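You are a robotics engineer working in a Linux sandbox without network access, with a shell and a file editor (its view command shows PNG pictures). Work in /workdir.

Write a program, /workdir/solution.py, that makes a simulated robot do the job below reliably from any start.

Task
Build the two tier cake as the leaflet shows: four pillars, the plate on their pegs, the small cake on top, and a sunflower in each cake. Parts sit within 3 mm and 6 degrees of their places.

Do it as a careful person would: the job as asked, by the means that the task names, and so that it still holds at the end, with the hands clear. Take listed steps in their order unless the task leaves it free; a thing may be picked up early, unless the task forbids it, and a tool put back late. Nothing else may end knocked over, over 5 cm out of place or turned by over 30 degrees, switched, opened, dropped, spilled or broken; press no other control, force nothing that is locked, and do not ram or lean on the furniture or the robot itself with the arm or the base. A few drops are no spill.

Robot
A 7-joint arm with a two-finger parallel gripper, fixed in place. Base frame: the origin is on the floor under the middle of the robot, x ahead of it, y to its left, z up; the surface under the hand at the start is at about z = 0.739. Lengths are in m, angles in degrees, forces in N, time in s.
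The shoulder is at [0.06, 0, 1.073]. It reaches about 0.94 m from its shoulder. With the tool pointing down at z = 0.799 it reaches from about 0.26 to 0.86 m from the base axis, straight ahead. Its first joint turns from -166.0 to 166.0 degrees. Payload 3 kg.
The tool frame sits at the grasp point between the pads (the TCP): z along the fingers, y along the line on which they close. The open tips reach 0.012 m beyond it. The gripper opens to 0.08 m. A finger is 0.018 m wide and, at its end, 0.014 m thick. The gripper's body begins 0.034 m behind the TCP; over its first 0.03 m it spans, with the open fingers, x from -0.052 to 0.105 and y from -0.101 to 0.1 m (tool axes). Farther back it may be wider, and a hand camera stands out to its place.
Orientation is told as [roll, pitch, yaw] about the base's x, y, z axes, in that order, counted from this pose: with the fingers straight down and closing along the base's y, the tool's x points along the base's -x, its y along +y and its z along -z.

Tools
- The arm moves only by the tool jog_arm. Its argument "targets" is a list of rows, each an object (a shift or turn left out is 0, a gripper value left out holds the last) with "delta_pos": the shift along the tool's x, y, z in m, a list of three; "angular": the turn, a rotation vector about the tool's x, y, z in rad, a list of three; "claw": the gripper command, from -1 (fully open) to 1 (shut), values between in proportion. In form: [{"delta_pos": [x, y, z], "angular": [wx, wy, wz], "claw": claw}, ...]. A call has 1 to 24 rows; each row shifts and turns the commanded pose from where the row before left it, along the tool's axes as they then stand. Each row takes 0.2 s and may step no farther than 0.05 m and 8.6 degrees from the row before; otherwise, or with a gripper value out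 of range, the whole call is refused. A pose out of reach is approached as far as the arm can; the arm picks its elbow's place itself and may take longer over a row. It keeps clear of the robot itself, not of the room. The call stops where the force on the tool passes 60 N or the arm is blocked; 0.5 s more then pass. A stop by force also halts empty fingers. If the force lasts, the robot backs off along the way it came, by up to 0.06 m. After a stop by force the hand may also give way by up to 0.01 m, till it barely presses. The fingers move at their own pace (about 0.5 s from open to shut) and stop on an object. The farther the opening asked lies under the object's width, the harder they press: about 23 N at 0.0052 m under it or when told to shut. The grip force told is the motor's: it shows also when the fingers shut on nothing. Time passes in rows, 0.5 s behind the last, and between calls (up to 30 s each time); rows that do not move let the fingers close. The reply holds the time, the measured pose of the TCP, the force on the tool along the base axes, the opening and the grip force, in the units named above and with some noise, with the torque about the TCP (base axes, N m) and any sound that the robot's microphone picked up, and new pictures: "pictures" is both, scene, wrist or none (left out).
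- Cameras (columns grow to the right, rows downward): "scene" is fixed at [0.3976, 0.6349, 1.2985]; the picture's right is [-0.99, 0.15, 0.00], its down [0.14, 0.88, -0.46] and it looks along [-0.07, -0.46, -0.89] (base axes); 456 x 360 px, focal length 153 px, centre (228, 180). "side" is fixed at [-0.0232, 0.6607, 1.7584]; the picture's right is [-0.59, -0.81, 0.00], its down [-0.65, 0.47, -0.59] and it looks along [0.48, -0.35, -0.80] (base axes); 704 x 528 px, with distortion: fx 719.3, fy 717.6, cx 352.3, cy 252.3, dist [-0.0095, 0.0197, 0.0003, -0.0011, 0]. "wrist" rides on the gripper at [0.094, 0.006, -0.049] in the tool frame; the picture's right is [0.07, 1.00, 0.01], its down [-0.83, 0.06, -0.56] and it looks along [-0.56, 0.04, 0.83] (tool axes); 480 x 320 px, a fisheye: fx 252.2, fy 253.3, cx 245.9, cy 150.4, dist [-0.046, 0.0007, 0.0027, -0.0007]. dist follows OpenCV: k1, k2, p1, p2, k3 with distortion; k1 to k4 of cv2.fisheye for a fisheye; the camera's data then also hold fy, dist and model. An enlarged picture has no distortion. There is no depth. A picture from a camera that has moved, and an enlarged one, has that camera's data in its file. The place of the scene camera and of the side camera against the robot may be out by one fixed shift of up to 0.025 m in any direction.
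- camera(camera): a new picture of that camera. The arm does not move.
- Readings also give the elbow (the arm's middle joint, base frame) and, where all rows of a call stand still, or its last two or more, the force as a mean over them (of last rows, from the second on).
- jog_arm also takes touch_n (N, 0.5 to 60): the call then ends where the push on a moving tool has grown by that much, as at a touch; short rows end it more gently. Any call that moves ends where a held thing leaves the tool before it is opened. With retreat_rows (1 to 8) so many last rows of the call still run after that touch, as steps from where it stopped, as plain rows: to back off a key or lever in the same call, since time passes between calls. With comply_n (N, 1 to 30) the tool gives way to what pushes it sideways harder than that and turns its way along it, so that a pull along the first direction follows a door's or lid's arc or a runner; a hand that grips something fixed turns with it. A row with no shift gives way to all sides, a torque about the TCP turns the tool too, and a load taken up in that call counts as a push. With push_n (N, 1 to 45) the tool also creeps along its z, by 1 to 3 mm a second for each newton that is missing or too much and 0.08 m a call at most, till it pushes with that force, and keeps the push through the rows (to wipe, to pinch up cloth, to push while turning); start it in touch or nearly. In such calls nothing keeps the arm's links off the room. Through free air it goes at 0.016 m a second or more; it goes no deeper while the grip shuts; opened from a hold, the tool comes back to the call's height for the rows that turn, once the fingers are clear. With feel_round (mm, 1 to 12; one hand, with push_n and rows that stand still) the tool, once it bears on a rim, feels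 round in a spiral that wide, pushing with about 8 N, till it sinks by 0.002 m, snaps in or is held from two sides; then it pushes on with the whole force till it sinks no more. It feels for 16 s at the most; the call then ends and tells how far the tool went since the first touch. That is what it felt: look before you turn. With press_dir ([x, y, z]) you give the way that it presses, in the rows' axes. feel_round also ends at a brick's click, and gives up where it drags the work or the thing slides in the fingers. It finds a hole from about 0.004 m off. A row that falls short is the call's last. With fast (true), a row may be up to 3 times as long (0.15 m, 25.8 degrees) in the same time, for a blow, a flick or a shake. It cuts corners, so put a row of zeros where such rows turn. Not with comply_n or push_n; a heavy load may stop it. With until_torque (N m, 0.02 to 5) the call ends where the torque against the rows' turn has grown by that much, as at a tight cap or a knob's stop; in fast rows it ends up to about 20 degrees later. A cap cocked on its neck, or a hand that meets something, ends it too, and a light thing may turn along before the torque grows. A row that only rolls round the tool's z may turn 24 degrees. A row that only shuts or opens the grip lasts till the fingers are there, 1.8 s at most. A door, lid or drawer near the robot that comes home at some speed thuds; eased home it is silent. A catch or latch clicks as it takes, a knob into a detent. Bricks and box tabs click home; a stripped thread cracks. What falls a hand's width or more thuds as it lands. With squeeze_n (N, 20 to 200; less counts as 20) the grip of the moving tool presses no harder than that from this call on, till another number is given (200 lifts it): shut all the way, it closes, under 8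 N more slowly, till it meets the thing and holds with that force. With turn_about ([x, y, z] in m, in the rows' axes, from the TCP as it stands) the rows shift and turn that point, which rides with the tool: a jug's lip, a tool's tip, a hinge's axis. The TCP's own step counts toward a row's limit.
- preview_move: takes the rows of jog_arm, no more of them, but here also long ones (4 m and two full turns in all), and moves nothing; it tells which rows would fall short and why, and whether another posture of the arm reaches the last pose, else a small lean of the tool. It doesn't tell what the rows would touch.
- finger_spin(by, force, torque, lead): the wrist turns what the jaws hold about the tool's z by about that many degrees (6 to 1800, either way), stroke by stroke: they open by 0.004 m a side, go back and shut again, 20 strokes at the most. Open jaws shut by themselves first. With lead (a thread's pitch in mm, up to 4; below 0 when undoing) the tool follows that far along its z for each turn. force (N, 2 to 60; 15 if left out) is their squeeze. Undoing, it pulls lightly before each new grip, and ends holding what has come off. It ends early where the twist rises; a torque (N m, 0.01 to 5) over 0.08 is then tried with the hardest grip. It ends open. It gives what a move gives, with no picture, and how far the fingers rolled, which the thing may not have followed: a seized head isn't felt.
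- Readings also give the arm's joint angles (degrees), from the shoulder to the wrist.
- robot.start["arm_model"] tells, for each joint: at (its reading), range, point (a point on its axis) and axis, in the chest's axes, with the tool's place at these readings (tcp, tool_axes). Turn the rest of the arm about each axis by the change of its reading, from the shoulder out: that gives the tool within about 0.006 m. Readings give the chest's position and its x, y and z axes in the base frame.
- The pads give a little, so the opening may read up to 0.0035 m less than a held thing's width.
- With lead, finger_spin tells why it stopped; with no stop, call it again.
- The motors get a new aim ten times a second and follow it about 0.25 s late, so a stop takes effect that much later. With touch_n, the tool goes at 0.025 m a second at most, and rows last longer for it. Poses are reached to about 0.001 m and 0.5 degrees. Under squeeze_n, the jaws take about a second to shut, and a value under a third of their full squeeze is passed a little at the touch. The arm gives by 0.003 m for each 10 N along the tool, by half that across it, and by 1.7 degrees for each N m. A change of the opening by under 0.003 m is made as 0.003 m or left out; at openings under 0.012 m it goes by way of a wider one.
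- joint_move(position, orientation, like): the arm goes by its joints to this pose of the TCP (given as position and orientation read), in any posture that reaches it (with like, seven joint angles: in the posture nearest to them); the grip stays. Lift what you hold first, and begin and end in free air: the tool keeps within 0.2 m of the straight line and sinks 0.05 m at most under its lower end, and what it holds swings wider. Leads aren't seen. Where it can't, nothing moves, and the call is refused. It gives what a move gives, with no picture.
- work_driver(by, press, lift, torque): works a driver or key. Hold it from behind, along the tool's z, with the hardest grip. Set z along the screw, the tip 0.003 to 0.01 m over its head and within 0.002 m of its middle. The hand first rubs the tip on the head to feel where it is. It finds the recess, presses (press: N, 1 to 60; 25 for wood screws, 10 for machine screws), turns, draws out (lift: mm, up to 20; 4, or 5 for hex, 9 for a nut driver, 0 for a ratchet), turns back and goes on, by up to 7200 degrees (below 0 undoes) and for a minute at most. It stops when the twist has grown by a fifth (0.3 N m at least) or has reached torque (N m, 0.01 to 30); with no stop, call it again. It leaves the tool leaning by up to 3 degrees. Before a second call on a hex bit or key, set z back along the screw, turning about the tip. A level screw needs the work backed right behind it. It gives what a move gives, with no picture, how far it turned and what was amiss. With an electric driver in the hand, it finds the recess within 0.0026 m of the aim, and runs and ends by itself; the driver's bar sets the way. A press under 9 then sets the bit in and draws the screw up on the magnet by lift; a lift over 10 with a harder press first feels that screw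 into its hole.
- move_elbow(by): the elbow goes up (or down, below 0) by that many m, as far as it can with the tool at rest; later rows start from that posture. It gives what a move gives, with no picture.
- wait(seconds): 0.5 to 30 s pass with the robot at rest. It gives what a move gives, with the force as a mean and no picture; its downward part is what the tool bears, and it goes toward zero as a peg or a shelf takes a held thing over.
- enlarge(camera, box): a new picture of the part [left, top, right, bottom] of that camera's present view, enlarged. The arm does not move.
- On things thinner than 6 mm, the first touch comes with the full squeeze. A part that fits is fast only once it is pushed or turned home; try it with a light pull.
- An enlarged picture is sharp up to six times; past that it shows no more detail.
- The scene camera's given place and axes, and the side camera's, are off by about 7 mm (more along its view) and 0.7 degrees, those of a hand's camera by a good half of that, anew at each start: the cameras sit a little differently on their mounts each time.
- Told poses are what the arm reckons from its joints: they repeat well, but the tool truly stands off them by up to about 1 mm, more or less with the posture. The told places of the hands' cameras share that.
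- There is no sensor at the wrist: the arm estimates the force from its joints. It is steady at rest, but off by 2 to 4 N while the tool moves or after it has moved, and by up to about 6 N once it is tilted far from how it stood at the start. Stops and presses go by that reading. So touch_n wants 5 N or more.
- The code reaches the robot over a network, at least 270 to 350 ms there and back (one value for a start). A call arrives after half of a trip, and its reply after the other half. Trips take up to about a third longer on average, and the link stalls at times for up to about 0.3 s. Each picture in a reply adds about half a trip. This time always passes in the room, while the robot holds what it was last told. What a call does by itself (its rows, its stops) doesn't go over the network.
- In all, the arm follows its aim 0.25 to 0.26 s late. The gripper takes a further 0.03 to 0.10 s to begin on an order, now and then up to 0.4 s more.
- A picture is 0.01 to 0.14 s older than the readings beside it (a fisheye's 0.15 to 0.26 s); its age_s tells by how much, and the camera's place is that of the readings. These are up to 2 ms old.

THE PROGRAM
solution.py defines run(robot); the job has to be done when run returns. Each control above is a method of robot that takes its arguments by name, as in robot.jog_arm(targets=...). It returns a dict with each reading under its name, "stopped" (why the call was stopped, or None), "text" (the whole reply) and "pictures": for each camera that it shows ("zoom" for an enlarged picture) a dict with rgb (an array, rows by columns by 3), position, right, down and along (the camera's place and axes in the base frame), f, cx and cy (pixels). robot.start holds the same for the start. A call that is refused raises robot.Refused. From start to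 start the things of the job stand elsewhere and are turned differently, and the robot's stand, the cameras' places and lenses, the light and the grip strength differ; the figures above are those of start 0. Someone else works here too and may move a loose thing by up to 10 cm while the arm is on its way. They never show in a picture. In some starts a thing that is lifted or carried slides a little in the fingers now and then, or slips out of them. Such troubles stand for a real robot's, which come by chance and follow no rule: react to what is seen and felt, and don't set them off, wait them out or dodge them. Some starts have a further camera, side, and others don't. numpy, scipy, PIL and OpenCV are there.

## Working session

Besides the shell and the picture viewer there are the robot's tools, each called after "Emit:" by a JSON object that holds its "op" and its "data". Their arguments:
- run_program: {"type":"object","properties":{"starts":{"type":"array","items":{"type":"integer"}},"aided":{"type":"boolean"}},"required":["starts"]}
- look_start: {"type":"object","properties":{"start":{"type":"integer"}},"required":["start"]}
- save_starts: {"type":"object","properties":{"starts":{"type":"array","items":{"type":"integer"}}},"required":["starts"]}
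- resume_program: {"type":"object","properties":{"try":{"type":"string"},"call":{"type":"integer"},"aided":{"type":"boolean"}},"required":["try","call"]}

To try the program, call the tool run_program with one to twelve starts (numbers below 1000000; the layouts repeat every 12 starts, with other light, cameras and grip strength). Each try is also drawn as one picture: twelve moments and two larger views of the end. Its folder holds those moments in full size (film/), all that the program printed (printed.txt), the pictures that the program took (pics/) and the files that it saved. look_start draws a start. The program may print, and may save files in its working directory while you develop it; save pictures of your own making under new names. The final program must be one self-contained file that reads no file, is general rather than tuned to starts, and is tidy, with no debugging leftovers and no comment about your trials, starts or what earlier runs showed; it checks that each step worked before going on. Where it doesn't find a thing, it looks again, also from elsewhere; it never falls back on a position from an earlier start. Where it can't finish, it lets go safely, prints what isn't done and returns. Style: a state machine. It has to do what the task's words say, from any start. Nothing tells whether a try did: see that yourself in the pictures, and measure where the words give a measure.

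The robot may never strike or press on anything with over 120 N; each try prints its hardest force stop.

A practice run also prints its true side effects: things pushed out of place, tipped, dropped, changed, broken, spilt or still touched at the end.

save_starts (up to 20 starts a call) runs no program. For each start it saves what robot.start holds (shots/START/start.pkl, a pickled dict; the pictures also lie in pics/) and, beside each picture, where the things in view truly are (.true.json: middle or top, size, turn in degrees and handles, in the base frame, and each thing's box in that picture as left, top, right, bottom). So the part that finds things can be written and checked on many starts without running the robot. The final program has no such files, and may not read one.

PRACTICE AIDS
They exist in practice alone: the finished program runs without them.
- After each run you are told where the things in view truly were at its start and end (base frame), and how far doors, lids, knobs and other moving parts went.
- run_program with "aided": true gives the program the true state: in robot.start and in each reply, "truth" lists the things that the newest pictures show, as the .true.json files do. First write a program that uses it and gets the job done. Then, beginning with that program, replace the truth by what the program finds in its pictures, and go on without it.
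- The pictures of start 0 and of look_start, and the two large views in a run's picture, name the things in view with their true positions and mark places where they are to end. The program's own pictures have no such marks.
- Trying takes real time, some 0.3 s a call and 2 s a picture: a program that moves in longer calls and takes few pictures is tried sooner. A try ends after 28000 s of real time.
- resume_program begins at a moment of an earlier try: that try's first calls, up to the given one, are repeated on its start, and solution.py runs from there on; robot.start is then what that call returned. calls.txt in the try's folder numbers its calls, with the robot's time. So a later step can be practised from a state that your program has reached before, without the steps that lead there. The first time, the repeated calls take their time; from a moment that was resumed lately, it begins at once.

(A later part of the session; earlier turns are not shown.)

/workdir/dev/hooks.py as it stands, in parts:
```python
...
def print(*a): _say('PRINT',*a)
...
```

View /tmp/a.png

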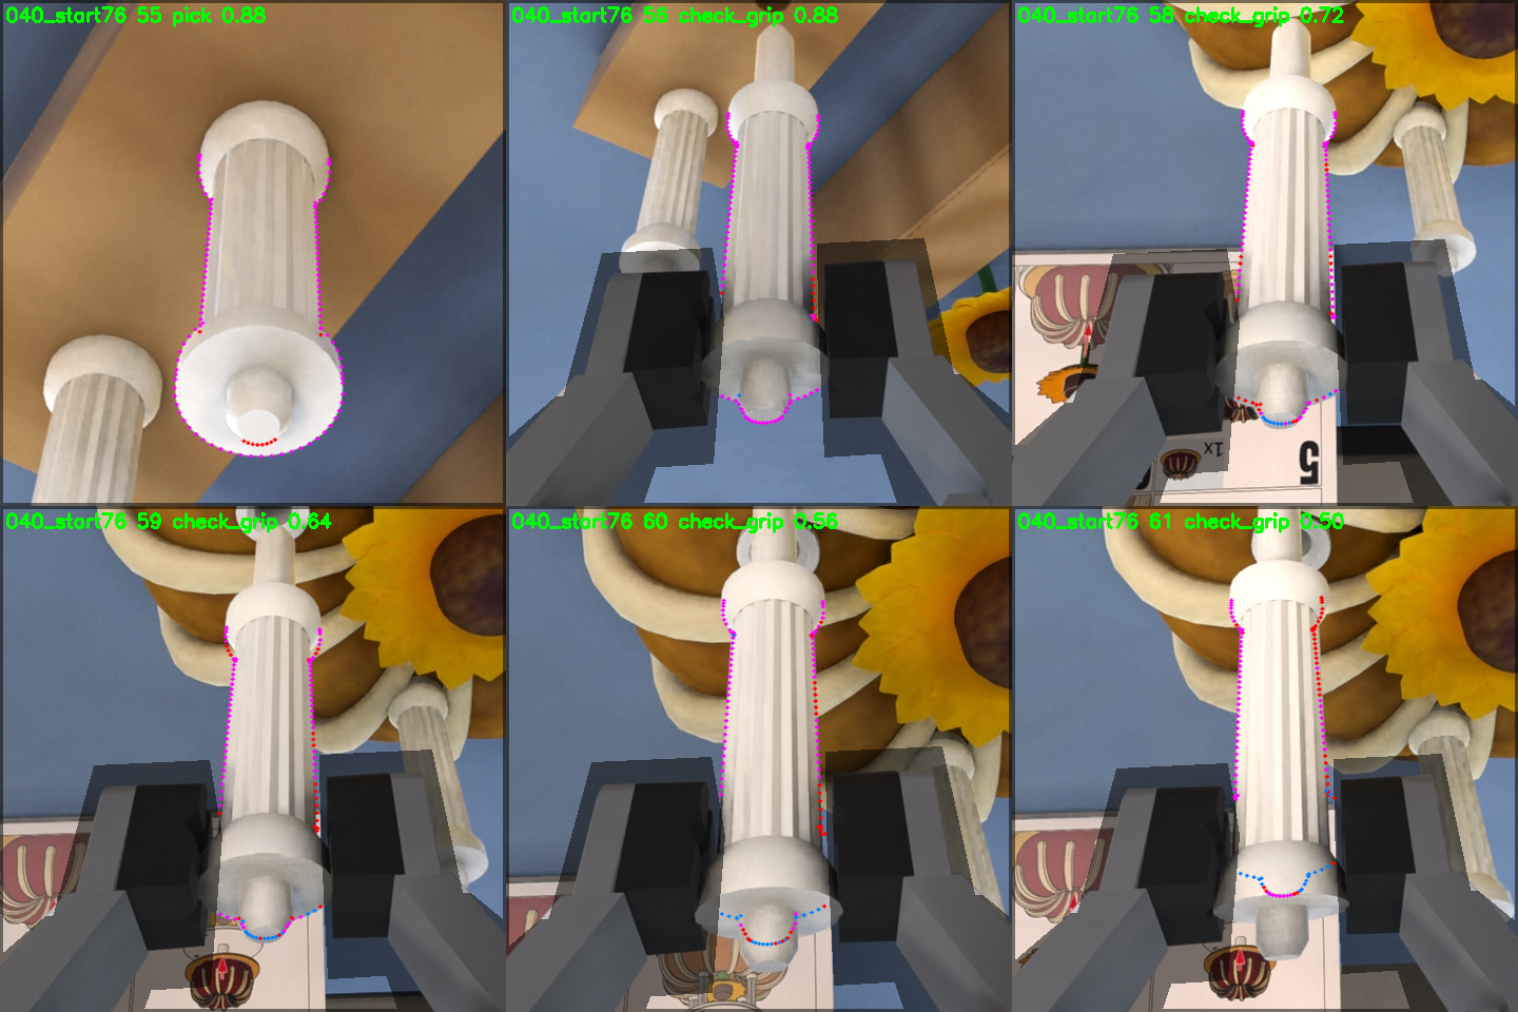

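```bash
cd /workdir && cat > tools/drops.py <<'E'
import glob,sys,re
for D in sorted(glob.glob('/workdir/runs/*_start*')):
    try: L=open(D+'/log.txt').read().split('\n')
    except: continue
    if D.split('/')[-1][:3]<sys.argv[1]: continue
    st='';g=''
    for i,l in enumerate(L):
        if 'STATE' in l: st=' '.join(l.split()[2:-2])
        m=re.search(r'gap (\S+) (\S+)',l)
        if 'held thing left' in l and 'PRINT' not in l:
            print(D.split('/')[-1],l.split()[0],st,'| before',g,'after',m.groups(),re.search(r'row \d+',l).group(),'of',l.split()[3])
        if m: g=m.groups()
E
python tools/drops.py 020; cat tools/closes.py tools/slides.py
```

```text
020_start2 106.6 pick sunflower in the large cake | before ('0.0481', '0.0') after ('0.0302', '4.5') row 3 of 3
020_start2 522.7 pick small cake on the plate | before ('0.0569', '0.1') after ('0.0494', '0.0') row 3 of 3
020_start4 138.2 insert sunflower in the large cake | before ('0.0293', '3.0') after ('0.0262', '14.2') row 1 of 13
024_start2 21.1  | before ('0.053', '0.1') after ('0.0504', '2.5') row 3 of 3
024_start2 26.7  | before ('0.0489', '0.9') after ('0.0468', '2.5') row 3 of 3
024_start2 29.5  | before ('0.0468', '2.8') after ('0.0455', '1.3') row 3 of 3
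024_start2 61.2  | before ('0.0616', '0.1') after ('0.053', '0.3') row 2 of 3
024_start2 64.0  | before ('0.053', '0.3') after ('0.0504', '2.6') row 3 of 3
024_start2 66.6  | before ('0.0502', '1.4') after ('0.0489', '1.0') row 2 of 3
024_start2 69.6  | before ('0.0491', '1.8') after ('0.0468', '3.6') row 3 of 3
024_start2 72.2  | before ('0.0468', '3.8') after ('0.0455', '0.4') row 3 of 3
024_start2 106.7  | before ('0.0533', '0.3') after ('0.0507', '1.3') row 3 of 3
024_start2 112.5  | before ('0.0489', '0.7') after ('0.0465', '3.4') row 3 of 3
024_start2 115.7  | before ('0.0463', '1.7') after ('0.0455', '2.1') row 3 of 3
024_start2 147.4  | before ('0.0614', '0.0') after ('0.051', '7.0') row 3 of 3
024_start2 150.2  | before ('0.0533', '1.3') after ('0.0507', '2.4') row 3 of 3
024_start2 159.1  | before ('0.0473', '3.5') after ('0.046', '3.7') row 3 of 3
024_start2 162.7  | before ('0.0455', '3.9') after ('0.0452', '3.2') row 4 of 4
024_start2 194.4  | before ('0.0533', '0.7') after ('0.0507', '2.7') row 3 of 3
024_start2 245.2  | before ('0.0489', '0.9') after ('0.0471', '0.0') row 3 of 3
024_start2 248.5  | before ('0.0473', '1.9') after ('0.045', '4.2') row 3 of 3
024_start2 291.3  | before ('0.0486', '0.5') after ('0.0419', '29.7') row 3 of 3
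024_start2 294.4  | before ('0.0473', '1.4') after ('0.045', '3.6') row 3 of 3
024_start9 22.0  | before ('0.0581', '0.0') after ('0.0502', '2.3') row 3 of 3
024_start9 24.6  | before ('0.0502', '2.3') after ('0.0483', '5.6') row 3 of 3
024_start9 27.2  | before ('0.0481', '4.6') after ('0.0467', '0.8') row 3 of 3
024_start9 30.9  | before ('0.0475', '4.5') after ('0.0456', '4.5') row 3 of 3
024_start9 66.0  | before ('0.0502', '0.3') after ('0.0481', '4.9') row 3 of 3
024_start9 68.8  | before ('0.0478', '3.3') after ('0.0473', '1.8') row 2 of 3
024_start9 103.8  | before ('0.0581', '0.2') after ('0.0508', '0.3') row 3 of 3
024_start9 106.7  | before ('0.0505', '2.7') after ('0.0483', '1.4') row 3 of 3
024_start9 140.4  | before ('0.0578', '0.1') after ('0.0508', '0.0') row 2 of 3
024_start9 143.4  | before ('0.0508', '0.7') after ('0.0486', '4.7') row 3 of 3
024_start9 148.8  | before ('0.0467', '8.0') after ('0.0467', '7.6') row 1 of 5
024_start9 217.0  | before ('0.0502', '0.4') after ('0.0489', '0.1') row 3 of 3
024_start9 219.5  | before ('0.0491', '2.0') after ('0.0418', '29.4') row 3 of 3
024_start9 268.5  | before ('0.0432', '8.2') after ('0.0432', '7.9') row 1 of 1
024_start9 278.4  | before ('0.0432', '7.8') after ('0.0432', '7.8') row 1 of 6
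025_start2 532.8 pick small cake on the plate | before ('0.0473', '3.8') after ('0.0465', '0.2') row 6 of 9
026_start0 69.6  | before ('0.0594', '0.1') after ('0.0545', '2.2') row 3 of 3
026_start0 73.0  | before ('0.0472', '16.6') after ('0.0501', '0.7') row 2 of 6
026_start0 173.4  | before ('0.062', '0.0') after ('0.0465', '14.4') row 3 of 3
026_start0 226.2  | before ('0.0616', '0.0') after ('0.0508', '0.1') row 3 of 3
026_start0 254.8  | before ('0.0512', '2.9') after ('0.0501', '0.2') row 5 of 7
026_start0 325.0  | before ('0.0601', '0.0') after ('0.0459', '15.5') row 3 of 3
026_start1 21.1  | before ('0.0476', '3.4') after ('0.0444', '0.0') row 3 of 3
026_start1 69.8  | before ('0.0586', '0.1') after ('0.0467', '1.1') row 3 of 3
026_start1 121.9  | before ('0.0574', '0.0') after ('0.0432', '32.1') row 3 of 3
026_start2 18.4  | before ('0.0611', '0.0') after ('0.0502', '0.4') row 3 of 3
026_start2 51.3  | before ('0.0434', '5.3') after ('0.0434', '5.0') row 1 of 15
026_start2 70.5  | before ('0.0585', '0.0') after ('0.0486', '1.1') row 3 of 3
026_start2 103.3  | before ('0.0424', '3.7') after ('0.0424', '3.3') row 1 of 15
026_start2 123.0  | before ('0.0595', '0.0') after ('0.0478', '1.6') row 3 of 3
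026_start2 174.7  | before ('0.0608', '0.0') after ('0.0494', '1.9') row 3 of 3
026_start2 178.0  | before ('0.0494', '1.6') after ('0.046', '3.4') row 3 of 3
026_start2 231.8  | before ('0.0468', '3.6') after ('0.0468', '3.7') row 1 of 6
026_start2 279.7  | before ('0.0489', '0.8') after ('0.0455', '3.1') row 3 of 3
026_start3 18.1  | before ('0.061', '0.0') after ('0.0494', '2.3') row 3 of 3
026_start3 21.0  | before ('0.0494', '2.8') after ('0.0413', '25.9') row 3 of 3
026_start3 65.9  | before ('0.0483', '0.0') after ('0.0456', '0.1') row 3 of 3
026_start3 69.3  | before ('0.0451', '0.9') after ('0.0421', '0.4') row 3 of 3
026_start3 118.9  | before ('0.0475', '0.5') after ('0.044', '0.0') row 3 of 3
026_start4 19.0  | before ('0.0449', '14.1') after ('0.0477', '0.2') row 3 of 5
026_start4 125.6  | before ('0.0413', '5.0') after ('0.0393', '1.2') row 6 of 6
026_start4 144.2  | before ('0.0584', '0.1') after ('0.0451', '15.6') row 3 of 3
026_start4 201.2  | before ('0.0458', '3.9') after ('0.044', '0.0') row 5 of 6
026_start4 222.2  | before ('0.0589', '0.0') after ('0.0444', '14.8') row 3 of 3
026_start4 252.0  | before ('0.0442', '0.0') after ('0.0442', '0.0') row 1 of 1
026_start4 268.9  | before ('0.0571', '0.1') after ('0.0435', '15.2') row 3 of 3
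026_start6 16.2  | before ('0.0599', '0.0') after ('0.0483', '0.6') row 3 of 3
026_start6 19.8  | before ('0.0489', '2.7') after ('0.0456', '5.5') row 3 of 3
026_start6 68.0  | before ('0.0594', '0.0') after ('0.0478', '1.5') row 3 of 3
026_start6 119.5  | before ('0.0583', '0.0') after ('0.0459', '5.3') row 3 of 3
026_start6 122.2  | before ('0.0456', '3.4') after ('0.044', '0.1') row 3 of 3
026_start6 170.9  | before ('0.0597', '0.1') after ('0.0483', '2.2') row 3 of 3
026_start6 222.3  | before ('0.0489', '4.0') after ('0.0489', '3.5') row 1 of 6
026_start6 322.0  | before ('0.044', '5.9') after ('0.044', '4.0') row 4 of 5
026_start7 17.1  | before ('0.063', '0.0') after ('0.051', '2.7') row 3 of 3
026_start7 20.1  | before ('0.0507', '2.0') after ('0.0474', '4.0') row 3 of 3
026_start7 23.0  | before ('0.0474', '4.0') after ('0.045', '0.5') row 3 of 3
026_start7 26.2  | before ('0.0456', '5.0') after ('0.045', '0.1') row 3 of 5
026_start7 49.0  | before ('0.0501', '0.0') after ('0.0444', '6.4') row 3 of 3
026_start7 51.8  | before ('0.0462', '1.6') after ('0.0384', '28.1') row 3 of 3
026_start7 100.2  | before ('0.0495', '0.0') after ('0.0459', '0.1') row 3 of 3
026_start7 103.9  | before ('0.0462', '1.9') after ('0.0438', '4.5') row 3 of 3
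026_start7 108.0  | before ('0.0438', '3.6') after ('0.0426', '0.1') row 3 of 5
026_start7 153.6  | before ('0.0507', '0.0') after ('0.0474', '1.3') row 3 of 3
026_start7 156.5  | before ('0.0474', '1.8') after ('0.0441', '0.5') row 3 of 3
026_start7 204.8  | before ('0.0516', '0.3') after ('0.0477', '1.9') row 3 of 3
026_start7 207.5  | before ('0.0477', '2.0') after ('0.0435', '5.9') row 3 of 3
026_start7 257.6  | before ('0.0501', '0.0') after ('0.0414', '26.6') row 3 of 3
026_start7 260.4  | before ('0.0474', '0.4') after ('0.0384', '28.3') row 3 of 3
027_start2 566.6 insert small cake on the plate | before ('0.0439', '4.9') after ('0.0437', '3.8') row 8 of 24
028_start2 569.2 insert small cake on the plate | before ('0.0439', '4.8') after ('0.0437', '4.1') row 8 of 8
028_start2 596.8 insert small cake on the plate | before ('0.0437', '3.8') after ('0.0437', '3.5') row 1 of 4
031_start60 111.4 pick sunflower in the large cake | before ('0.0471', '0.0') after ('0.0264', '18.6') row 3 of 3
031_start60 123.0 carry sunflower in the large cake | before ('0.031', '3.1') after ('0.0298', '0.1') row 15 of 22
031_start61 100.8 pick sunflower in the large cake | before ('0.0461', '0.0') after ('0.0283', '6.3') row 3 of 3
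031_start63 549.5 pick small cake on the plate | before ('0.0596', '0.0') after ('0.0488', '0.0') row 3 of 3
031_start63 631.1 pick sunflower in the small cake | before ('0.0466', '0.1') after ('0.0253', '25.8') row 3 of 3
031_start69 113.3 carry sunflower in the large cake | before ('0.0292', '4.7') after ('0.0277', '0.0') row 13 of 24
032_start60 166.8 pick sunflower in the large cake | before ('0.0471', '0.1') after ('0.0264', '18.3') row 3 of 3
032_start60 739.9 pick sunflower in the small cake | before ('0.0474', '0.0') after ('0.0279', '3.3') row 3 of 3
032_start61 176.6 insert sunflower in the large cake | before ('0.0284', '5.5') after ('0.0284', '5.8') row 3 of 4
032_start61 184.1 insert sunflower in the large cake | before ('0.0284', '5.8') after ('0.0284', '5.3') row 10 of 24
032_start61 188.2 insert sunflower in the large cake | before ('0.0284', '5.3') after ('0.0284', '6.1') row 18 of 24
032_start61 602.9 pick small cake on the plate | before ('0.0585', '0.0') after ('0.0416', '23.5') row 3 of 3
032_start61 607.0 pick small cake on the plate | before ('0.0475', '1.1') after ('0.0436', '0.4') row 3 of 3
032_start61 612.6 pick small cake on the plate | before ('0.0475', '2.2') after ('0.0421', '0.2') row 3 of 3
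032_start61 616.3 pick small cake on the plate | before ('0.0425', '2.9') after ('0.0425', '2.8') row 3 of 9
032_start62 162.8 pick sunflower in the large cake | before ('0.047', '0.2') after ('0.0255', '19.9') row 3 of 3
032_start63 633.1 pick small cake on the plate | before ('0.0596', '0.0') after ('0.0451', '28.9') row 3 of 3
032_start63 731.3 pick sunflower in the small cake | before ('0.0469', '0.1') after ('0.0295', '0.4') row 3 of 3
032_start64 607.1 pick small cake on the plate | before ('0.0469', '1.1') after ('0.044', '1.8') row 3 of 3
032_start64 692.2 pick sunflower in the small cake | before ('0.0454', '0.0') after ('0.026', '6.7') row 3 of 3
032_start64 836.2 pick sunflower in the small cake | before ('0.0456', '0.1') after ('0.0243', '29.1') row 3 of 3
032_start65 175.3 carry sunflower in the large cake | before ('0.0297', '3.9') after ('0.0284', '0.0') row 8 of 9
032_start65 321.1 carry sunflower in the large cake | before ('0.0295', '6.9') after ('0.0257', '22.1') row 6 of 6
032_start65 1071.1 pick small cake on the plate | before ('0.0587', '0.0') after ('0.0579', '0.3') row 3 of 3
032_start65 1103.0 insert small cake on the plate | before ('0.0484', '4.3') after ('0.048', '1.9') row 4 of 4
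032_start65 1147.1 pick sunflower in the small cake | before ('0.0458', '0.0') after ('0.0255', '20.6') row 3 of 3
032_start68 650.2 pick small cake on the plate | before ('0.0506', '0.1') after ('0.0461', '1.2') row 3 of 3
032_start69 161.8 pick sunflower in the large cake | before ('0.045', '0.2') after ('0.0284', '3.3') row 3 of 3
032_start69 539.8 pick plate on the pillars | before ('0.0194', '27.2') after ('0.0137', '0.1') row 7 of 9
032_start69 770.7 insert small cake on the plate | before ('0.0439', '5.1') after ('0.0432', '0.1') row 1 of 4
032_start70 620.5 pick small cake on the plate | before ('0.0525', '0.4') after ('0.0458', '0.4') row 3 of 3
032_start70 626.8 pick small cake on the plate | before ('0.0497', '2.2') after ('0.0442', '4.4') row 3 of 3
035_start63 662.6 pick small cake on the plate | before ('0.0537', '1.2') after ('0.0506', '0.9') row 3 of 3
035_start63 664.4 pick small cake on the plate | before ('0.0506', '0.9') after ('0.0464', '4.5') row 3 of 3
035_start63 674.9 pick small cake on the plate | before ('0.0601', '0.2') after ('0.0464', '0.7') row 3 of 3
035_start63 694.3 pick small cake on the plate | before ('0.0605', '0.0') after ('0.0513', '5.5') row 3 of 3
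035_start63 696.3 pick small cake on the plate | before ('0.0513', '5.5') after ('0.0475', '4.9') row 3 of 3
035_start63 709.4 pick small cake on the plate | before ('0.0506', '2.5') after ('0.0473', '0.5') row 3 of 3
035_start63 740.9 pick small cake on the plate | before ('0.0519', '1.1') after ('0.0484', '0.0') row 3 of 3
035_start63 754.1 pick small cake on the plate | before ('0.0506', '2.8') after ('0.057', '0.3') row 3 of 3
035_start63 775.7 pick small cake on the plate | before ('0.0601', '0.9') after ('0.0447', '24.3') row 3 of 3
035_start63 785.5 pick small cake on the plate | before ('0.0596', '0.1') after ('0.0519', '1.8') row 3 of 3
035_start63 787.7 pick small cake on the plate | before ('0.0519', '1.8') after ('0.0486', '1.4') row 3 of 3
035_start63 801.4 pick small cake on the plate | before ('0.0508', '2.8') after ('0.0471', '2.2') row 3 of 3
035_start63 821.8 pick small cake on the plate | before ('0.0601', '0.5') after ('0.0488', '2.6') row 3 of 3
035_start63 833.4 pick small cake on the plate | before ('0.0521', '1.3') after ('0.0442', '24.0') row 3 of 3
035_start63 846.4 pick small cake on the plate | before ('0.0508', '3.6') after ('0.0466', '1.7') row 3 of 3
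035_start63 878.7 pick small cake on the plate | before ('0.0517', '0.3') after ('0.0486', '4.0') row 3 of 3
035_start63 890.4 pick small cake on the plate | before ('0.0537', '0.6') after ('0.0506', '1.9') row 3 of 3
035_start63 892.2 pick small cake on the plate | before ('0.0506', '1.9') after ('0.0442', '30.2') row 3 of 3
035_start63 924.1 pick small cake on the plate | before ('0.0526', '0.3') after ('0.048', '3.7') row 3 of 3
035_start63 937.4 pick small cake on the plate | before ('0.0508', '2.7') after ('0.0469', '0.1') row 3 of 3
037_start61 164.8 carry sunflower in the large cake | before ('0.0284', '6.0') after ('0.0283', '5.3') row 7 of 24
037_start61 596.4 pick small cake on the plate | before ('0.0585', '0.1') after ('0.0461', '0.1') row 3 of 3
037_start61 606.2 pick small cake on the plate | before ('0.0488', '1.2') after ('0.0436', '1.9') row 3 of 3
037_start61 683.8 pick sunflower in the small cake | before ('0.0283', '6.1') after ('0.0283', '6.0') row 1 of 9
037_start61 882.5 pick sunflower in the small cake | before ('0.0454', '0.1') after ('0.0286', '5.3') row 3 of 3
037_start69 163.3 pick sunflower in the large cake | before ('0.045', '0.8') after ('0.0288', '3.9') row 3 of 3
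037_start69 654.7 carry small cake on the plate | before ('0.0454', '5.1') after ('0.0439', '0.0') row 1 of 6
037_start73 628.7 pick small cake on the plate | before ('0.049', '1.8') after ('0.0448', '2.2') row 3 of 3
037_start73 640.4 carry small cake on the plate | before ('0.0441', '4.3') after ('0.0434', '0.1') row 7 of 24
037_start75 556.2 pick plate on the pillars | before ('0.0206', '58.1') after ('0.0148', '0.1') row 9 of 9
037_start75 747.6 pick small cake on the plate | before ('0.0597', '0.1') after ('0.0473', '3.0') row 3 of 3
037_start75 757.3 pick small cake on the plate | before ('0.0444', '5.4') after ('0.0444', '6.5') row 1 of 9
037_start75 850.9 pick sunflower in the small cake | before ('0.0464', '0.1') after ('0.0296', '4.2') row 3 of 3
037_start77 168.9 pick sunflower in the large cake | before ('0.046', '0.2') after ('0.0258', '26.3') row 3 of 3
037_start77 648.0 pick small cake on the plate | before ('0.0587', '0.0') after ('0.0469', '1.2') row 3 of 3
037_start77 736.0 pick sunflower in the small cake | before ('0.0456', '0.1') after ('0.0253', '23.2') row 3 of 3
037_start78 157.2 pick sunflower in the large cake | before ('0.0459', '0.1') after ('0.0291', '0.1') row 2 of 3
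037_start78 609.5 pick small cake on the plate | before ('0.0596', '0.0') after ('0.0412', '25.3') row 3 of 3
037_start78 618.3 pick small cake on the plate | before ('0.0498', '0.3') after ('0.0448', '5.4') row 3 of 3
037_start78 624.2 pick small cake on the plate | before ('0.0479', '1.0') after ('0.0434', '1.3') row 3 of 3
037_start80 548.4 pick plate on the pillars | before ('0.0189', '37.9') after ('0.0143', '0.0') row 8 of 9
037_start80 745.9 pick small cake on the plate | before ('0.0429', '5.2') after ('0.0421', '0.1') row 7 of 9
037_start80 857.0 pick small cake on the plate | before ('0.0583', '0.1') after ('0.0464', '5.3') row 3 of 3
037_start80 862.4 pick small cake on the plate | before ('0.0494', '1.4') after ('0.0375', '24.5') row 3 of 3
037_start80 868.0 pick small cake on the plate | before ('0.047', '1.5') after ('0.0418', '6.1') row 3 of 3
037_start80 986.8 pick small cake on the plate | before ('0.0494', '0.6') after ('0.0424', '6.0') row 3 of 3
037_start80 992.6 pick small cake on the plate | before ('0.0462', '1.3') after ('0.0405', '6.6') row 3 of 3
037_start80 997.5 pick small cake on the plate | before ('0.0418', '7.1') after ('0.0408', '0.1') row 9 of 9
037_start82 878.2 carry sunflower in the small cake | before ('0.0298', '3.3') after ('0.0288', '0.1') row 12 of 24
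037_start82 1018.5 pick sunflower in the small cake | before ('0.0467', '0.0') after ('0.0266', '16.7') row 3 of 3
038_start80 747.3 pick small cake on the plate | before ('0.0494', '1.0') after ('0.0443', '4.7') row 3 of 3
038_start80 753.2 pick small cake on the plate | before ('0.0467', '2.5') after ('0.0416', '6.6') row 3 of 3
039_start61 34.5  | before ('0.058', '0.0') after ('0.0443', '5.2') row 3 of 3
039_start61 68.4  | before ('0.0578', '0.2') after ('0.0439', '1.2') row 3 of 3
039_start61 135.7  | before ('0.058', '0.1') after ('0.0437', '5.7') row 3 of 3
039_start61 203.1  | before ('0.0581', '0.5') after ('0.0436', '4.6') row 3 of 3
039_start78 33.2  | before ('0.0594', '0.0') after ('0.0454', '5.8') row 3 of 3
039_start78 99.7  | before ('0.0594', '0.0') after ('0.0451', '4.8') row 3 of 3
039_start78 132.7  | before ('0.0594', '0.1') after ('0.0445', '0.7') row 3 of 3
039_start78 165.4  | before ('0.0588', '0.1') after ('0.0431', '11.2') row 2 of 3
039_start78 198.6  | before ('0.0588', '0.1') after ('0.0403', '30.0') row 3 of 3
039_start78 231.6  | before ('0.0596', '0.1') after ('0.0445', '0.4') row 3 of 3
039_start78 264.6  | before ('0.0596', '0.0') after ('0.0442', '0.1') row 3 of 3
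039_start78 297.5  | before ('0.0596', '0.1') after ('0.0434', '7.4') row 3 of 3
040_start69 175.8 carry sunflower in the large cake | before ('0.0284', '6.7') after ('0.0281', '0.1') row 15 of 24
040_start73 171.7 pick sunflower in the large cake | before ('0.028', '2.8') after ('0.028', '3.1') row 1 of 9
040_start73 666.9 pick small cake on the plate | before ('0.0448', '7.2') after ('0.0444', '3.4') row 4 of 9
040_start73 748.9 pick sunflower in the small cake | before ('0.0283', '3.4') after ('0.0283', '2.7') row 1 of 9
040_start74 168.3 carry sunflower in the large cake | before ('0.0305', '3.2') after ('0.0295', '0.1') row 7 of 24
040_start74 300.4 carry sunflower in the large cake | before ('0.0305', '4.7') after ('0.0265', '16.3') row 1 of 24
040_start78 160.4 pick sunflower in the large cake | before ('0.047', '0.1') after ('0.0286', '4.8') row 3 of 3
040_start78 647.7 insert small cake on the plate | before ('0.0451', '6.3') after ('0.0451', '6.7') row 1 of 4
040_start78 704.6 pick sunflower in the small cake | before ('0.0286', '4.2') after ('0.0286', '3.8') row 1 of 9
040_start80 169.8 pick sunflower in the large cake | before ('0.0286', '3.6') after ('0.0284', '3.5') row 9 of 9
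040_start80 638.2 pick small cake on the plate | before ('0.0589', '0.1') after ('0.0475', '1.4') row 3 of 3
040_start81 769.0 pick small cake on the plate | before ('0.0576', '0.1') after ('0.0466', '3.5') row 3 of 3
040_start81 857.5 pick sunflower in the small cake | before ('0.0459', '0.1') after ('0.0283', '4.8') row 3 of 3
040_start83 609.6 pick small cake on the plate | before ('0.0488', '7.4') after ('0.0472', '0.0') row 8 of 9
040_start83 807.4 carry sunflower in the small cake | before ('0.0307', '3.1') after ('0.03', '0.0') row 10 of 24
040_start84 611.4 pick small cake on the plate | before ('0.0616', '0.1') after ('0.0476', '18.6') row 3 of 3
040_start85 194.7 insert sunflower in the large cake | before ('0.0293', '4.6') after ('0.0281', '0.0') row 15 of 24
040_start86 717.8 carry sunflower in the small cake | before ('0.0304', '4.1') after ('0.0287', '0.1') row 5 of 13
import pickle,glob,sys,re
for D in sorted(glob.glob('/workdir/runs/'+sys.argv[1])):
    try: T=pickle.load(open(D+'/tape.pkl','rb'))
    except Exception: continue
    L=[(m.group(1),m.group(2),int(m.group(3))) for m in re.finditer(r'STATE (\w+) (.*) call (\d+)',open(D+'/log.txt').read())]
    for (s,n,a),(s2,_,b) in zip(L,L[1:]):
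        if s=='pick' and n.startswith(sys.argv[2]):
            o=''; first=True
            for nm,k,r in T[a+1:b+2]:
                if nm=='jog_arm' and 'claw' in k['targets'][0]:
                    if first: first=False; continue
                    o+=' >%.1f:'%((1-k['targets'][0]['claw'])*40)
                if o and 'finger_gap' in r: o+=' %.1f/%.1f'%(r['finger_gap']*1e3,r['gripper_force'])
            print(D[-6:],o)
import pickle,glob,sys,re,numpy as np
from scipy.spatial.transform import Rotation as Ro
NAME={'sunfl':'sunflower pick','plate':'white separator plate','small':'red velvet top tier'}
tot={}
for pat in sys.argv[1:]:
  for D in sorted(glob.glob('/workdir/runs/'+pat+'*')):
    T=pickle.load(open(D+'/tape.pkl','rb'))
    L=[(m.group(1),m.group(2),int(m.group(3))) for m in re.finditer(r'STATE (\w+) (.*) call (\d+)',open(D+'/log.txt').read())]
    o=''
    for i,(s,n,a) in enumerate(L):
        if s!='pick': continue
        b=next(x[2] for x in L[i+1:] if x[0] in('release','sweep','finish')); nm=NAME.get(n[:5],'white cake pillar')
        cl=[k for k in range(a+1,L[i+1][2]+1) if T[k][0]=='jog_arm' and 'claw' in T[k][1]['targets'][0]]
        if len(cl)<2: continue
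        tot[nm]=tot.get(nm,0)+1; last=None; t0=T[cl[-1]][2]['clock']; mv=0
        for k in range(cl[-1]+1,b+1):
            r=T[k][2]
            if 'position' not in r: continue
            p=np.array(r['position']); R=Ro.from_euler('xyz',r['orientation'],degrees=True).as_matrix()
            C=[t for t in r.get('truth') or [] if t['name']==nm]
            if not C: continue
            t=min(C,key=lambda t:np.linalg.norm(p-t['centre'])); rel=(t['centre']-p)@R; mv+=T[k][0]=='jog_arm'
            if last is not None and mv:
                d=R@(rel-last[0])*1e3
                if np.linalg.norm(d)>2.6:
                    big=np.linalg.norm(d)>25
                    o+='\n   %s %s#%d +%ds d%s F%.0f>%.0f tilt%d>%d'%(nm.split()[-1],T[k][0][:4],mv,r['clock']-t0,'OUT' if big else d.round().astype(int),last[1],r['gripper_force'],last[2],t['tilt'])
                    if big: break
            last=(rel,r['gripper_force'],t['tilt'])
    if o: print(D[-11:],o.replace('\n  ',';'))
print(tot)
```

```bash
cd /workdir && python tools/slides.py 031 032 037 040 | cut -c1-520; python tools/closes.py '040_*' small | cut -c1-200
```

```text
tart73  >47.5: 47.9/3.9 47.6/3.4 >44.1: 45.1/7.8 44.8/7.8 44.8/7.2 44.4/3.4 44.4/4.5 44.4/4.4
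tart74  >49.7: 50.3/2.0 50.3/2.7 >45.6: 47.5/7.6 46.5/5.0 46.5/5.8 47.0/3.5 47.0/4.1
tart78  >48.4: 48.4/5.9 47.9/3.2 47.9/3.4 >44.9: 45.1/6.9 45.1/7.2 45.1/6.8 45.1/6.6
tart80  >47.6: 47.5/1.4 47.5/2.5 >43.3: 44.0/5.1 44.0/5.0 >40.1: 41.3/7.6 41.3/7.8 41.0/5.5 41.0/5.2
tart81  >47.1: 46.6/3.5 46.4/3.0 >43.3: 43.7/6.1 43.5/5.1 >40.1: 41.5/10.9 41.3/8.7 41.1/8.1 41.1/8.5
tart83  >50.4: 51.5/5.5 51.2/3.6 >47.2: 48.8/9.0 48.8/7.4 47.2/0.0 47.2/0.1 47.2/0.0 47.2/0.0
tart83  >50.4: 50.5/5.2 50.5/3.9 >47.2: 48.2/8.2 48.2/8.8 48.2/7.8 48.2/8.2
tart84  >50.3: 47.6/18.6 50.7/2.0 51.0/2.5 >46.0: 47.6/11.2 47.6/7.2 47.6/7.2 47.6/7.7
tart85  >47.5: 47.9/2.9 47.9/2.7 >43.4: 44.5/9.4 44.1/6.8 44.1/6.5 44.1/7.2 44.1/7.5
tart86  >49.5: 50.5/5.8 50.5/2.6 >45.3: 47.0/8.2 47.0/7.7 47.0/8.2 47.0/8.0
tart87  >49.1: 50.2/4.9 49.6/3.8 49.6/3.8 >45.9: 47.1/10.3 46.8/10.2 46.8/9.6 46.8/8.9 46.8/9.0Traceback (most recent call last):
  File "/workdir/tools/slides.py", line 12, in <module>
    b=next(x[2] for x in L[i+1:] if x[0] in('release','sweep','finish')); nm=NAME.get(n[:5],'white cake pillar')
StopIteration
```

```bash
cd /workdir && python tools/slides.py 032 037 040 | cut -c1-520
```

```text
032_start60 ; tier jog_#1 +5s d[ 3 -1 -2] F5>5 tilt2>6; tier jog_#2 +13s d[ 0  1 -8] F5>5 tilt6>2
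032_start62 ; tier jog_#2 +13s d[ 0 -1 -9] F5>5 tilt2>4
032_start63 ; tier jog_#1 +5s d[ 3 -1 -1] F8>8 tilt1>5
032_start64 ; pick wait#2 +11s dOUT F7>0 tilt19>47
032_start65 ; pick jog_#3 +15s dOUT F4>0 tilt0>52; pick jog_#5 +22s dOUT F22>0 tilt2>0; pillar jog_#2 +12s d[ 0  0 -3] F19>18 tilt1>1; tier jog_#1 +5s d[  1  -2 -12] F19>7 tilt1>13
032_start67 ; pick jog_#2 +10s dOUT F0>0 tilt47>47
032_start69 ; plate jog_#1 +4s dOUT F27>0 tilt0>0; tier jog_#3 +15s d[ 0  1 -9] F6>6 tilt1>4; tier wait#3 +17s d[-1  0 -5] F6>7 tilt4>9; tier jog_#7 +29s d[ 0  0 -6] F7>5 tilt8>7; tier jog_#8 +29s d[ -3  -1 -16] F5>0 tilt7>0; tier jog_#14 +51s dOUT F0>0 tilt0>0
037_start61 ; pick jog_#28 +98s dOUT F0>0 tilt1>1
037_start69 ; tier jog_#1 +5s d[ 1  0 -4] F5>6 tilt2>2; tier jog_#2 +13s d[  0   1 -22] F6>5 tilt2>12; tier jog_#3 +14s dOUT F5>0 tilt12>151
037_start72 ; tier jog_#1 +5s d[ 4 -1 -1] F7>6 tilt1>8
037_start73 ; tier jog_#2 +11s dOUT F4>0 tilt3>58
037_start74 ; tier jog_#1 +5s d[ -3  -3 -18] F6>6 tilt3>9
037_start75 ; plate jog_#1 +5s dOUT F58>0 tilt0>0; plate jog_#1 +5s d[ 1  0 -5] F58>58 tilt0>0
037_start77 ; pick jog_#1 +5s d[ 0 -2 -3] F5>5 tilt0>4
037_start80 ; plate jog_#1 +4s dOUT F38>0 tilt0>0; plate jog_#2 +13s d[ 0  0 -3] F37>37 tilt0>0; tier jog_#1 +4s dOUT F5>0 tilt2>0; tier jog_#1 +5s dOUT F4>1 tilt4>13; tier jog_#1 +4s dOUT F7>0 tilt3>0
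037_start82 ; tier wait#1 +6s dOUT F4>0 tilt1>1; pick jog_#2 +11s dOUT F3>0 tilt0>1
040_start69 ; pick jog_#2 +10s dOUT F7>0 tilt0>147
040_start74 ; pick jog_#2 +8s dOUT F3>0 tilt1>2; pick jog_#3 +12s dOUT F16>0 tilt1>46; tier jog_#2 +13s d[-1 -2 -4] F4>3 tilt2>3
040_start76 ; pillar jog_#7 +27s d[-2 -4  4] F17>18 tilt4>11; pillar jog_#10 +36s d[-2 -3  0] F17>19 tilt5>11; pillar jog_#15 +51s d[-4 -8  4] F19>20 tilt14>28; pillar jog_#20 +67s d[-2 -5  4] F20>19 tilt33>42; pillar jog_#27 +95s dOUT F19>0 tilt42>0
040_start81 ; plate jog_#1 +3s dOUT F40>40 tilt0>0
040_start83 ; tier jog_#1 +3s dOUT F7>0 tilt1>0; pick jog_#2 +9s dOUT F3>0 tilt1>47
040_start84 ; tier jog_#1 +3s d[ 4 -1 -2] F7>7 tilt1>6; pick jog_#2 +9s dOUT F0>0 tilt47>47
040_start85 ; pick jog_#2 +12s d[ 0 -1 -3] F6>5 tilt0>4; pick jog_#9 +31s d[ -2  -1 -19] F5>0 tilt1>0; pick jog_#11 +45s dOUT F0>0 tilt0>0; plate jog_#1 +3s dOUT F49>49 tilt0>0; tier jog_#4 +20s d[ 0  0 -4] F6>4 tilt1>2
040_start86 ; pick jog_#3 +13s dOUT F4>0 tilt1>0
040_start87 ; pillar jog_#2 +11s d[ 0 -1 -3] F17>15 tilt0>1
{'sunflower pick': 75, 'white cake pillar': 140, 'white separator plate': 39, 'red velvet top tier': 38}
```

```bash
cd /workdir && cat > tools/creep.py <<'E'
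import glob,sys,re
for D in sorted(glob.glob('/workdir/runs/'+sys.argv[1]+'_*')):
    o='';st='';g=''
    for l in open(D+'/log.txt'):
        if 'STATE' in l:
            st=' '.join(l.split()[3:-2])
            if 'STATE pick' in l and re.search(sys.argv[2],st): o+=' |'; z0=None
        m=re.search(r'gap (\S+) (\S+)',l)
        if m: g=m.group(2)
        m=re.search(r'tcp in part \[(.*?)\]',l)
        if m and re.search(sys.argv[2],st):
            z=float(m.group(1).split()[2])
            if z0 is None: z0=z; o+=' %.1f(%sN)'%(z,g)
            else: o+=' %+.1f'%(z-z0)
        if 'PRINT' in l and 'done' not in l and re.search(sys.argv[2],st): o+=' X'
    print(D[-7:],o[:330])
E
python tools/creep.py 040 ^sunfl; python tools/creep.py 040 'pillar$'; python tools/creep.py 040 ^plate;  python tools/creep.py 040 ^small
```

```text
start69  | 53.3(6.7N) X | X | X | X | X | X | X | X | X
start73  | 54.8(2.5N) +0.0 +0.0 +0.1 | 57.3(3.2N) +0.0 -0.0 -0.4 -1.5 X | 54.9(5.1N) -0.0 +0.1 +0.2
start74  | 52.6(3.2N) X | 52.9(4.7N) X | 55.4(4.1N) +0.1 +0.1 +0.2 | 55.5(6.0N) +0.2 +0.2 +0.2
start76  | 53.3(5.3N) +0.0 +0.1 +0.0
start78  | 54.3(4.5N) +0.1 +0.1 +0.1 | 58.1(4.0N) +0.0 -0.0 -0.0
start80  | 55.7(3.6N) +0.0 +0.0 -0.1 | 56.4(3.4N) +0.0 +0.0 -0.1
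start81  | 54.3(5.6N) +0.0 +0.0 -0.0 | 59.0(4.5N) +0.0 +0.0 +0.0
start83  | 52.5(3.1N) +0.0 +0.0 -0.0 | 56.4(3.1N) X | 57.3(2.6N) +0.0 +0.0 +0.0
start84  | 54.3(4.9N) +0.0 +0.1 +0.0 | X | 56.6(4.3N) +0.1 +0.1 +0.1
start85  | 56.4(5.7N) +2.6 +2.6 X X | 56.4(6.1N) -0.0 +0.0 -0.1 | 58.3(5.0N) -0.0 +0.1 -0.2 -0.8 -0.8 -1.0 -2.2 X | 55.4(7.0N) -0.0 +0.1 +0.2
start86  | 54.2(4.6N) +0.1 +0.1 +0.1 | 54.9(4.1N) X | 57.1(4.7N) -0.0 -0.0 -0.0
start87  | 54.9(4.6N) +0.0 +0.0 -0.1 | 57.0(6.8N) +0.0 +0.1 +0.1
start69 
start73  | 89.2(17.7N) -0.0 -0.0 -0.5 | 89.2(17.2N) -0.1 +0.0 -1.3 | 90.2(17.2N) -0.4 -0.0 -0.5 | 89.1(17.3N) +0.0 +0.1 -1.3
start74  | 88.7(18.4N) -0.1 -0.0 -0.3 | 88.7(18.7N) +0.0 +0.0 -1.1 | 88.8(18.6N) -0.0 +0.0 -0.7 | 88.3(18.6N) +0.0 +0.1 -0.9
start76  | 89.3(17.9N) +0.1 +0.1 -0.1 | 89.3(17.4N) +0.1 +0.1 -0.5 | 89.4(17.7N) +0.5 +0.2 +0.5 +4.9 +1.8 X X | 89.6(17.7N) +0.2 +0.1 -0.5 | X | X | X | X | X X X X X
start78  | 88.9(17.0N) +0.1 +0.1 -0.5 | 89.0(17.6N) +0.1 +0.1 -1.2 | 88.8(17.0N) -0.1 +0.1 -0.5 | 89.5(16.5N) +0.1 +0.0 -0.6
start80  | 89.0(16.1N) +0.2 +0.2 -1.2 | 89.1(15.5N) +0.1 +0.2 -0.7 | 89.0(15.8N) +0.2 +0.2 -1.6 | 89.4(17.0N) +0.0 +0.0 -1.4
start81  | 88.8(18.0N) +0.0 +0.0 -0.6 | 89.6(18.8N) -0.0 -0.0 -0.7 | 89.9(19.5N) +0.1 +0.1 -0.2 | 89.5(19.4N) -0.1 +0.1 -0.1
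start83  | 88.8(18.7N) +1.0 +1.0 +1.9 | 88.6(18.4N) -0.0 -0.0 -0.9 | 88.5(17.8N) +0.0 +0.2 -1.3 | 88.7(18.8N) +0.0 +0.3 -1.6
start84  | 88.0(15.3N) +0.5 +0.9 -0.1 | 87.7(16.2N) X -0.5 -0.7 -0.6 -0.7 | 88.3(15.7N) -0.0 -0.2 -0.8 | 88.5(16.3N) -0.8 -1.1 -1.4
start85  | 90.1(16.7N) +0.1 +0.1 +0.0 | 89.4(17.0N) +0.2 +0.1 -0.0 | 89.5(14.8N) -0.0 +0.1 -0.3 | 89.7(16.0N) +0.1 +0.1 -0.0
start86  | 88.7(18.6N) +1.5 +1.5 +1.3 | 89.3(19.2N) -0.0 -0.0 -0.5 | 88.3(18.6N) -0.1 -0.1 -0.3 | 89.9(19.1N) +0.1 +0.0 -0.4
start87  | 89.6(16.2N) -0.0 +0.0 -0.9 | 89.3(15.6N) +0.0 +0.1 -0.1 | 87.9(17.3N) +0.0 +1.0 +0.6 | 89.5(16.8N) +2.4 +2.3 +1.7
start69 
start73  | 29.8(17.9N) +0.1 +0.0 -0.1
start74  | 29.5(19.7N) +0.1 +0.1 -0.1
start76 
start78  | 31.3(18.3N) +0.0 +0.0 -0.0
start80  | 29.6(18.5N) -0.2 -0.3 -0.1
start81  | X X | 28.5(18.7N) +0.1 +0.0 +0.1
start83  | 28.5(19.0N) -0.0 +0.0 -0.6
start84  | 31.6(16.3N) +0.0 +0.0 -0.5
start85  | X X | 29.5(21.3N) +0.0 +0.1 +0.0
start86  | 28.9(20.0N) +0.2 +0.2 -0.7
start87  | X | 28.9(18.4N) -0.1 -0.1 -0.2
start69 
start73  | 31.0(4.4N) +0.1 -0.0 -0.1
start74  | 27.9(4.1N) +5.4 +5.5 +8.7
start76 
start78  | 30.1(6.6N) +0.4 +0.1 -0.1
start80  | 31.3(5.2N) +0.4 +0.6 +1.0
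start81  | 33.5(8.5N) +2.0 +2.2 +2.5
start83  | X | 28.1(8.2N) -0.5 -0.6 +0.4
start84  | 30.4(7.7N) +0.9 +0.8 +1.2
start85  | 28.8(7.5N) +5.4 +5.4 +5.7
start86  | 26.4(8.0N) +1.4 +1.8 +2.0
start87  | 27.8(9.0N) -0.1 -0.0 +0.2
```

```bash
cd /workdir && tools/lg 040_start81 "STATE pick plate" "STATE sweep" | cut -c1-200 | head -30; tools/lg 040_start74 "STATE pick sunfl" "STATE sweep" | cut -c1-200 | head -30
```

```text
 526.5 STATE pick plate on the pillars call 314
 528.9 #316 3 {'squeeze_n': 20} [0.5168 -0.2313 1.0478] [0.0 0.2 -27.0] F [0.4 1.0 -0.2] gap 0.0362 0.1 |0.0362 0.1
 532.9 #318 9 [0.6358 -0.1378 0.8363] [-0.2 0.3 -20.8] F [0.6 0.9 -0.6] gap 0.0362 0.0 |0.0362 0.0
 534.2 fit75 pick q 0.98 p [ 636.18 -137.57 737.64] tilt [0.01 0.09] hd 54.4 78.4:0.98/228 4.25:0.94/136 3.9:0.87/33 moved [0.3 0.07 0. ]
 540.3 #321 24 t9 [0.6353 -0.1376 0.7661] [-0.2 0.3 -20.3] F [0.1 0.4 0.9] gap 0.0362 0.1
 540.3 true white separator plate [0.646 -0.211 0.755] yaw -80.0 tilt 0 [0.737 0.773]
 541.9 #322 4 [0.6369 -0.138 0.7667] [-0.2 0.3 -20.3] F [-0.1 0.6 0.1] gap 0.0362 0.0
 543.5 #323 4 [0.6357 -0.1379 0.7659] [-0.2 0.3 -20.3] F [1.0 0.7 0.5] gap 0.0362 0.1
 546.6 #324 3 {'squeeze_n': 20} [0.6358 -0.138 0.766] [-0.2 0.2 -20.3] F [1.0 0.7 0.5] gap 0.0132 0.0 |0.0132 0.0
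 550.1 #326 3 {'squeeze_n': 20} [0.6358 -0.138 0.766] [-0.2 0.2 -20.3] F [1.0 0.8 0.5] gap 0.0016 0.1 |0.0016 0.0
 552.8 #328 3 {'squeeze_n': 20} [0.6358 -0.138 0.766] [-0.2 0.2 -20.3] F [1.0 0.7 0.4] gap 0.0 39.4 |0.0 40.3
 556.7 #330 9 [0.6361 -0.1375 0.8165] [-0.2 0.2 -20.3] F [-0.6 0.1 -0.6] gap 0.0 40.2
 556.7 STATE carry plate on the pillars call 330 |0.0 39.7
 558.0 fit76 check_grip q 0.19 p [ 629.3 -138.79 788.36] tilt [ 2.15 13.54] hd 54.5 78.4:0.28/199 4.25:0.00/102 3.9:0.00/0 moved [-7.53 -2.25 0.6 ]
 558.0 PRINT carry: the plate is not in the hand as it was
 558.0 STATE recover plate on the pillars call 332
 561.5 #333 11 [0.636 -0.1373 0.8562] [-0.2 0.2 -20.3] F [1.1 0.6 -0.7] gap 0.0 39.6
 561.5 STATE carry plate on the pillars call 333 |0.0 40.6
 562.8 fit77 check_grip q 0.11 p [ 634.14 -141.38 827.27] tilt [-3.37 -0.53] hd 54.3 78.4:0.07/187 4.25:0.18/102 3.9:0.00/0 moved [-2.2 -4.91 -0. ]
 562.8 PRINT carry: the plate is not in the hand as it was
 562.8 STATE recover plate on the pillars call 335
 566.4 #336 11 [0.6359 -0.1378 0.8954] [-0.2 0.2 -20.3] F [0.1 0.3 -0.4] gap 0.0 39.9
 566.4 STATE put_back plate on the pillars call 336
 568.6 #337 7 [0.6362 -0.1379 0.8261] [-0.2 0.2 -20.3] F [0.4 1.0 0.6] gap 0.0 40.1
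 574.2 #338 24 t7 [0.6362 -0.1378 0.7878] [-0.2 0.2 -20.3] F [0.0 -0.7 0.7] gap 0.0 39.6
 577.8 #339 14 t7 [0.6361 -0.1373 0.7649] [-0.2 0.3 -20.3] F [0.0 0.2 0.2] gap 0.0 39.4
 579.4 #340 3 {'squeeze_n': 20} [0.6362 -0.1373 0.7651] [-0.2 0.2 -20.3] F [0.0 0.2 0.1] gap 0.036 0.1 |0.036 0.1
 583.3 #342 9 [0.636 -0.1377 0.8352] [-0.2 0.3 -20.4] F [0.5 0.2 -1.1] gap 0.036 0.0
 583.3 STATE sweep plate on the pillars call 342

 140.6 STATE pick sunflower in the large cake call 84
 144.2 #86 3 {'squeeze_n': 20} [0.0971 0.6213 1.046] [0.0 -0.4 86.8] F [-3.2 -1.2 0.2] gap 0.048 0.0 |0.048 0.0
 148.2 #88 9 [-0.0349 0.6976 0.8599] [0.0 0.3 91.5] F [-1.4 -0.8 -0.2] gap 0.048 0.2 |0.048 0.1
 149.5 fit5 pick q 0.99 p [-33.93 697.76 734.68] tilt [-0.23 0.08] hd 1.6 17.1:0.94/84 40.25:0.96/132 38.85:0.96/132 moved [0.5 0.39 0. ]
 155.6 #91 24 t9 [-0.0345 0.6974 0.7916] [0.0 0.3 92.0] F [-0.4 -1.0 2.3] gap 0.048 0.3
 157.3 #92 4 [-0.0341 0.6985 0.791] [0.0 0.2 91.9] F [-1.1 -0.7 3.7] gap 0.0483 0.4
 159.6 #93 3 {'squeeze_n': 20} [-0.0342 0.6988 0.7901] [0.3 0.5 91.9] F [-1.1 -0.4 0.6] gap 0.0307 3.1
 159.6 true sunflower pick [-0.035 0.699 0.762] yaw 100.0 tilt 1 [0.735 0.789] |0.0305 2.7
 163.5 #95 9 [-0.034 0.6984 0.8396] [0.3 0.6 91.9] F [-0.7 0.4 -0.2] gap 0.0305 2.9
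 163.5 true sunflower pick [-0.035 0.698 0.811] yaw 100.0 tilt 1 [0.784 0.839]
 163.5 STATE carry sunflower in the large cake call 95 |0.0305 3.2
 164.8 held [-1.27 -1.13 53.78] axis [0.93 1.32] tcp in part [ 0.1 -0.38 52.59] err 0.17 fit8 sq 0.116 q 0.90 2/6
 168.3 #99 24 [-0.0168 0.6923 0.9277] [0.3 0.3 90.6] F [0.0 -0.6 1.3] gap 0.0295 0.1 LEFT r7 |0.0295 0.1 |0.0295 0.0
 170.9 PRINT carry: the arm was stopped: LEFT r7
 170.9 STATE recover sunflower in the large cake call 101 |0.0295 0.0 |0.0295 0.1
 175.2 #104 3 {'squeeze_n': 20} [-0.017 0.6924 0.9276] [0.3 0.3 90.6] F [-0.3 -0.3 1.2] gap 0.0475 0.2 |0.0475 0.0
 179.1 #106 9 [-0.0163 0.6927 0.9975] [0.3 0.3 90.6] F [-1.4 -0.7 -2.0] gap 0.0475 0.0
 179.1 STATE sweep sunflower in the large cake call 106
```

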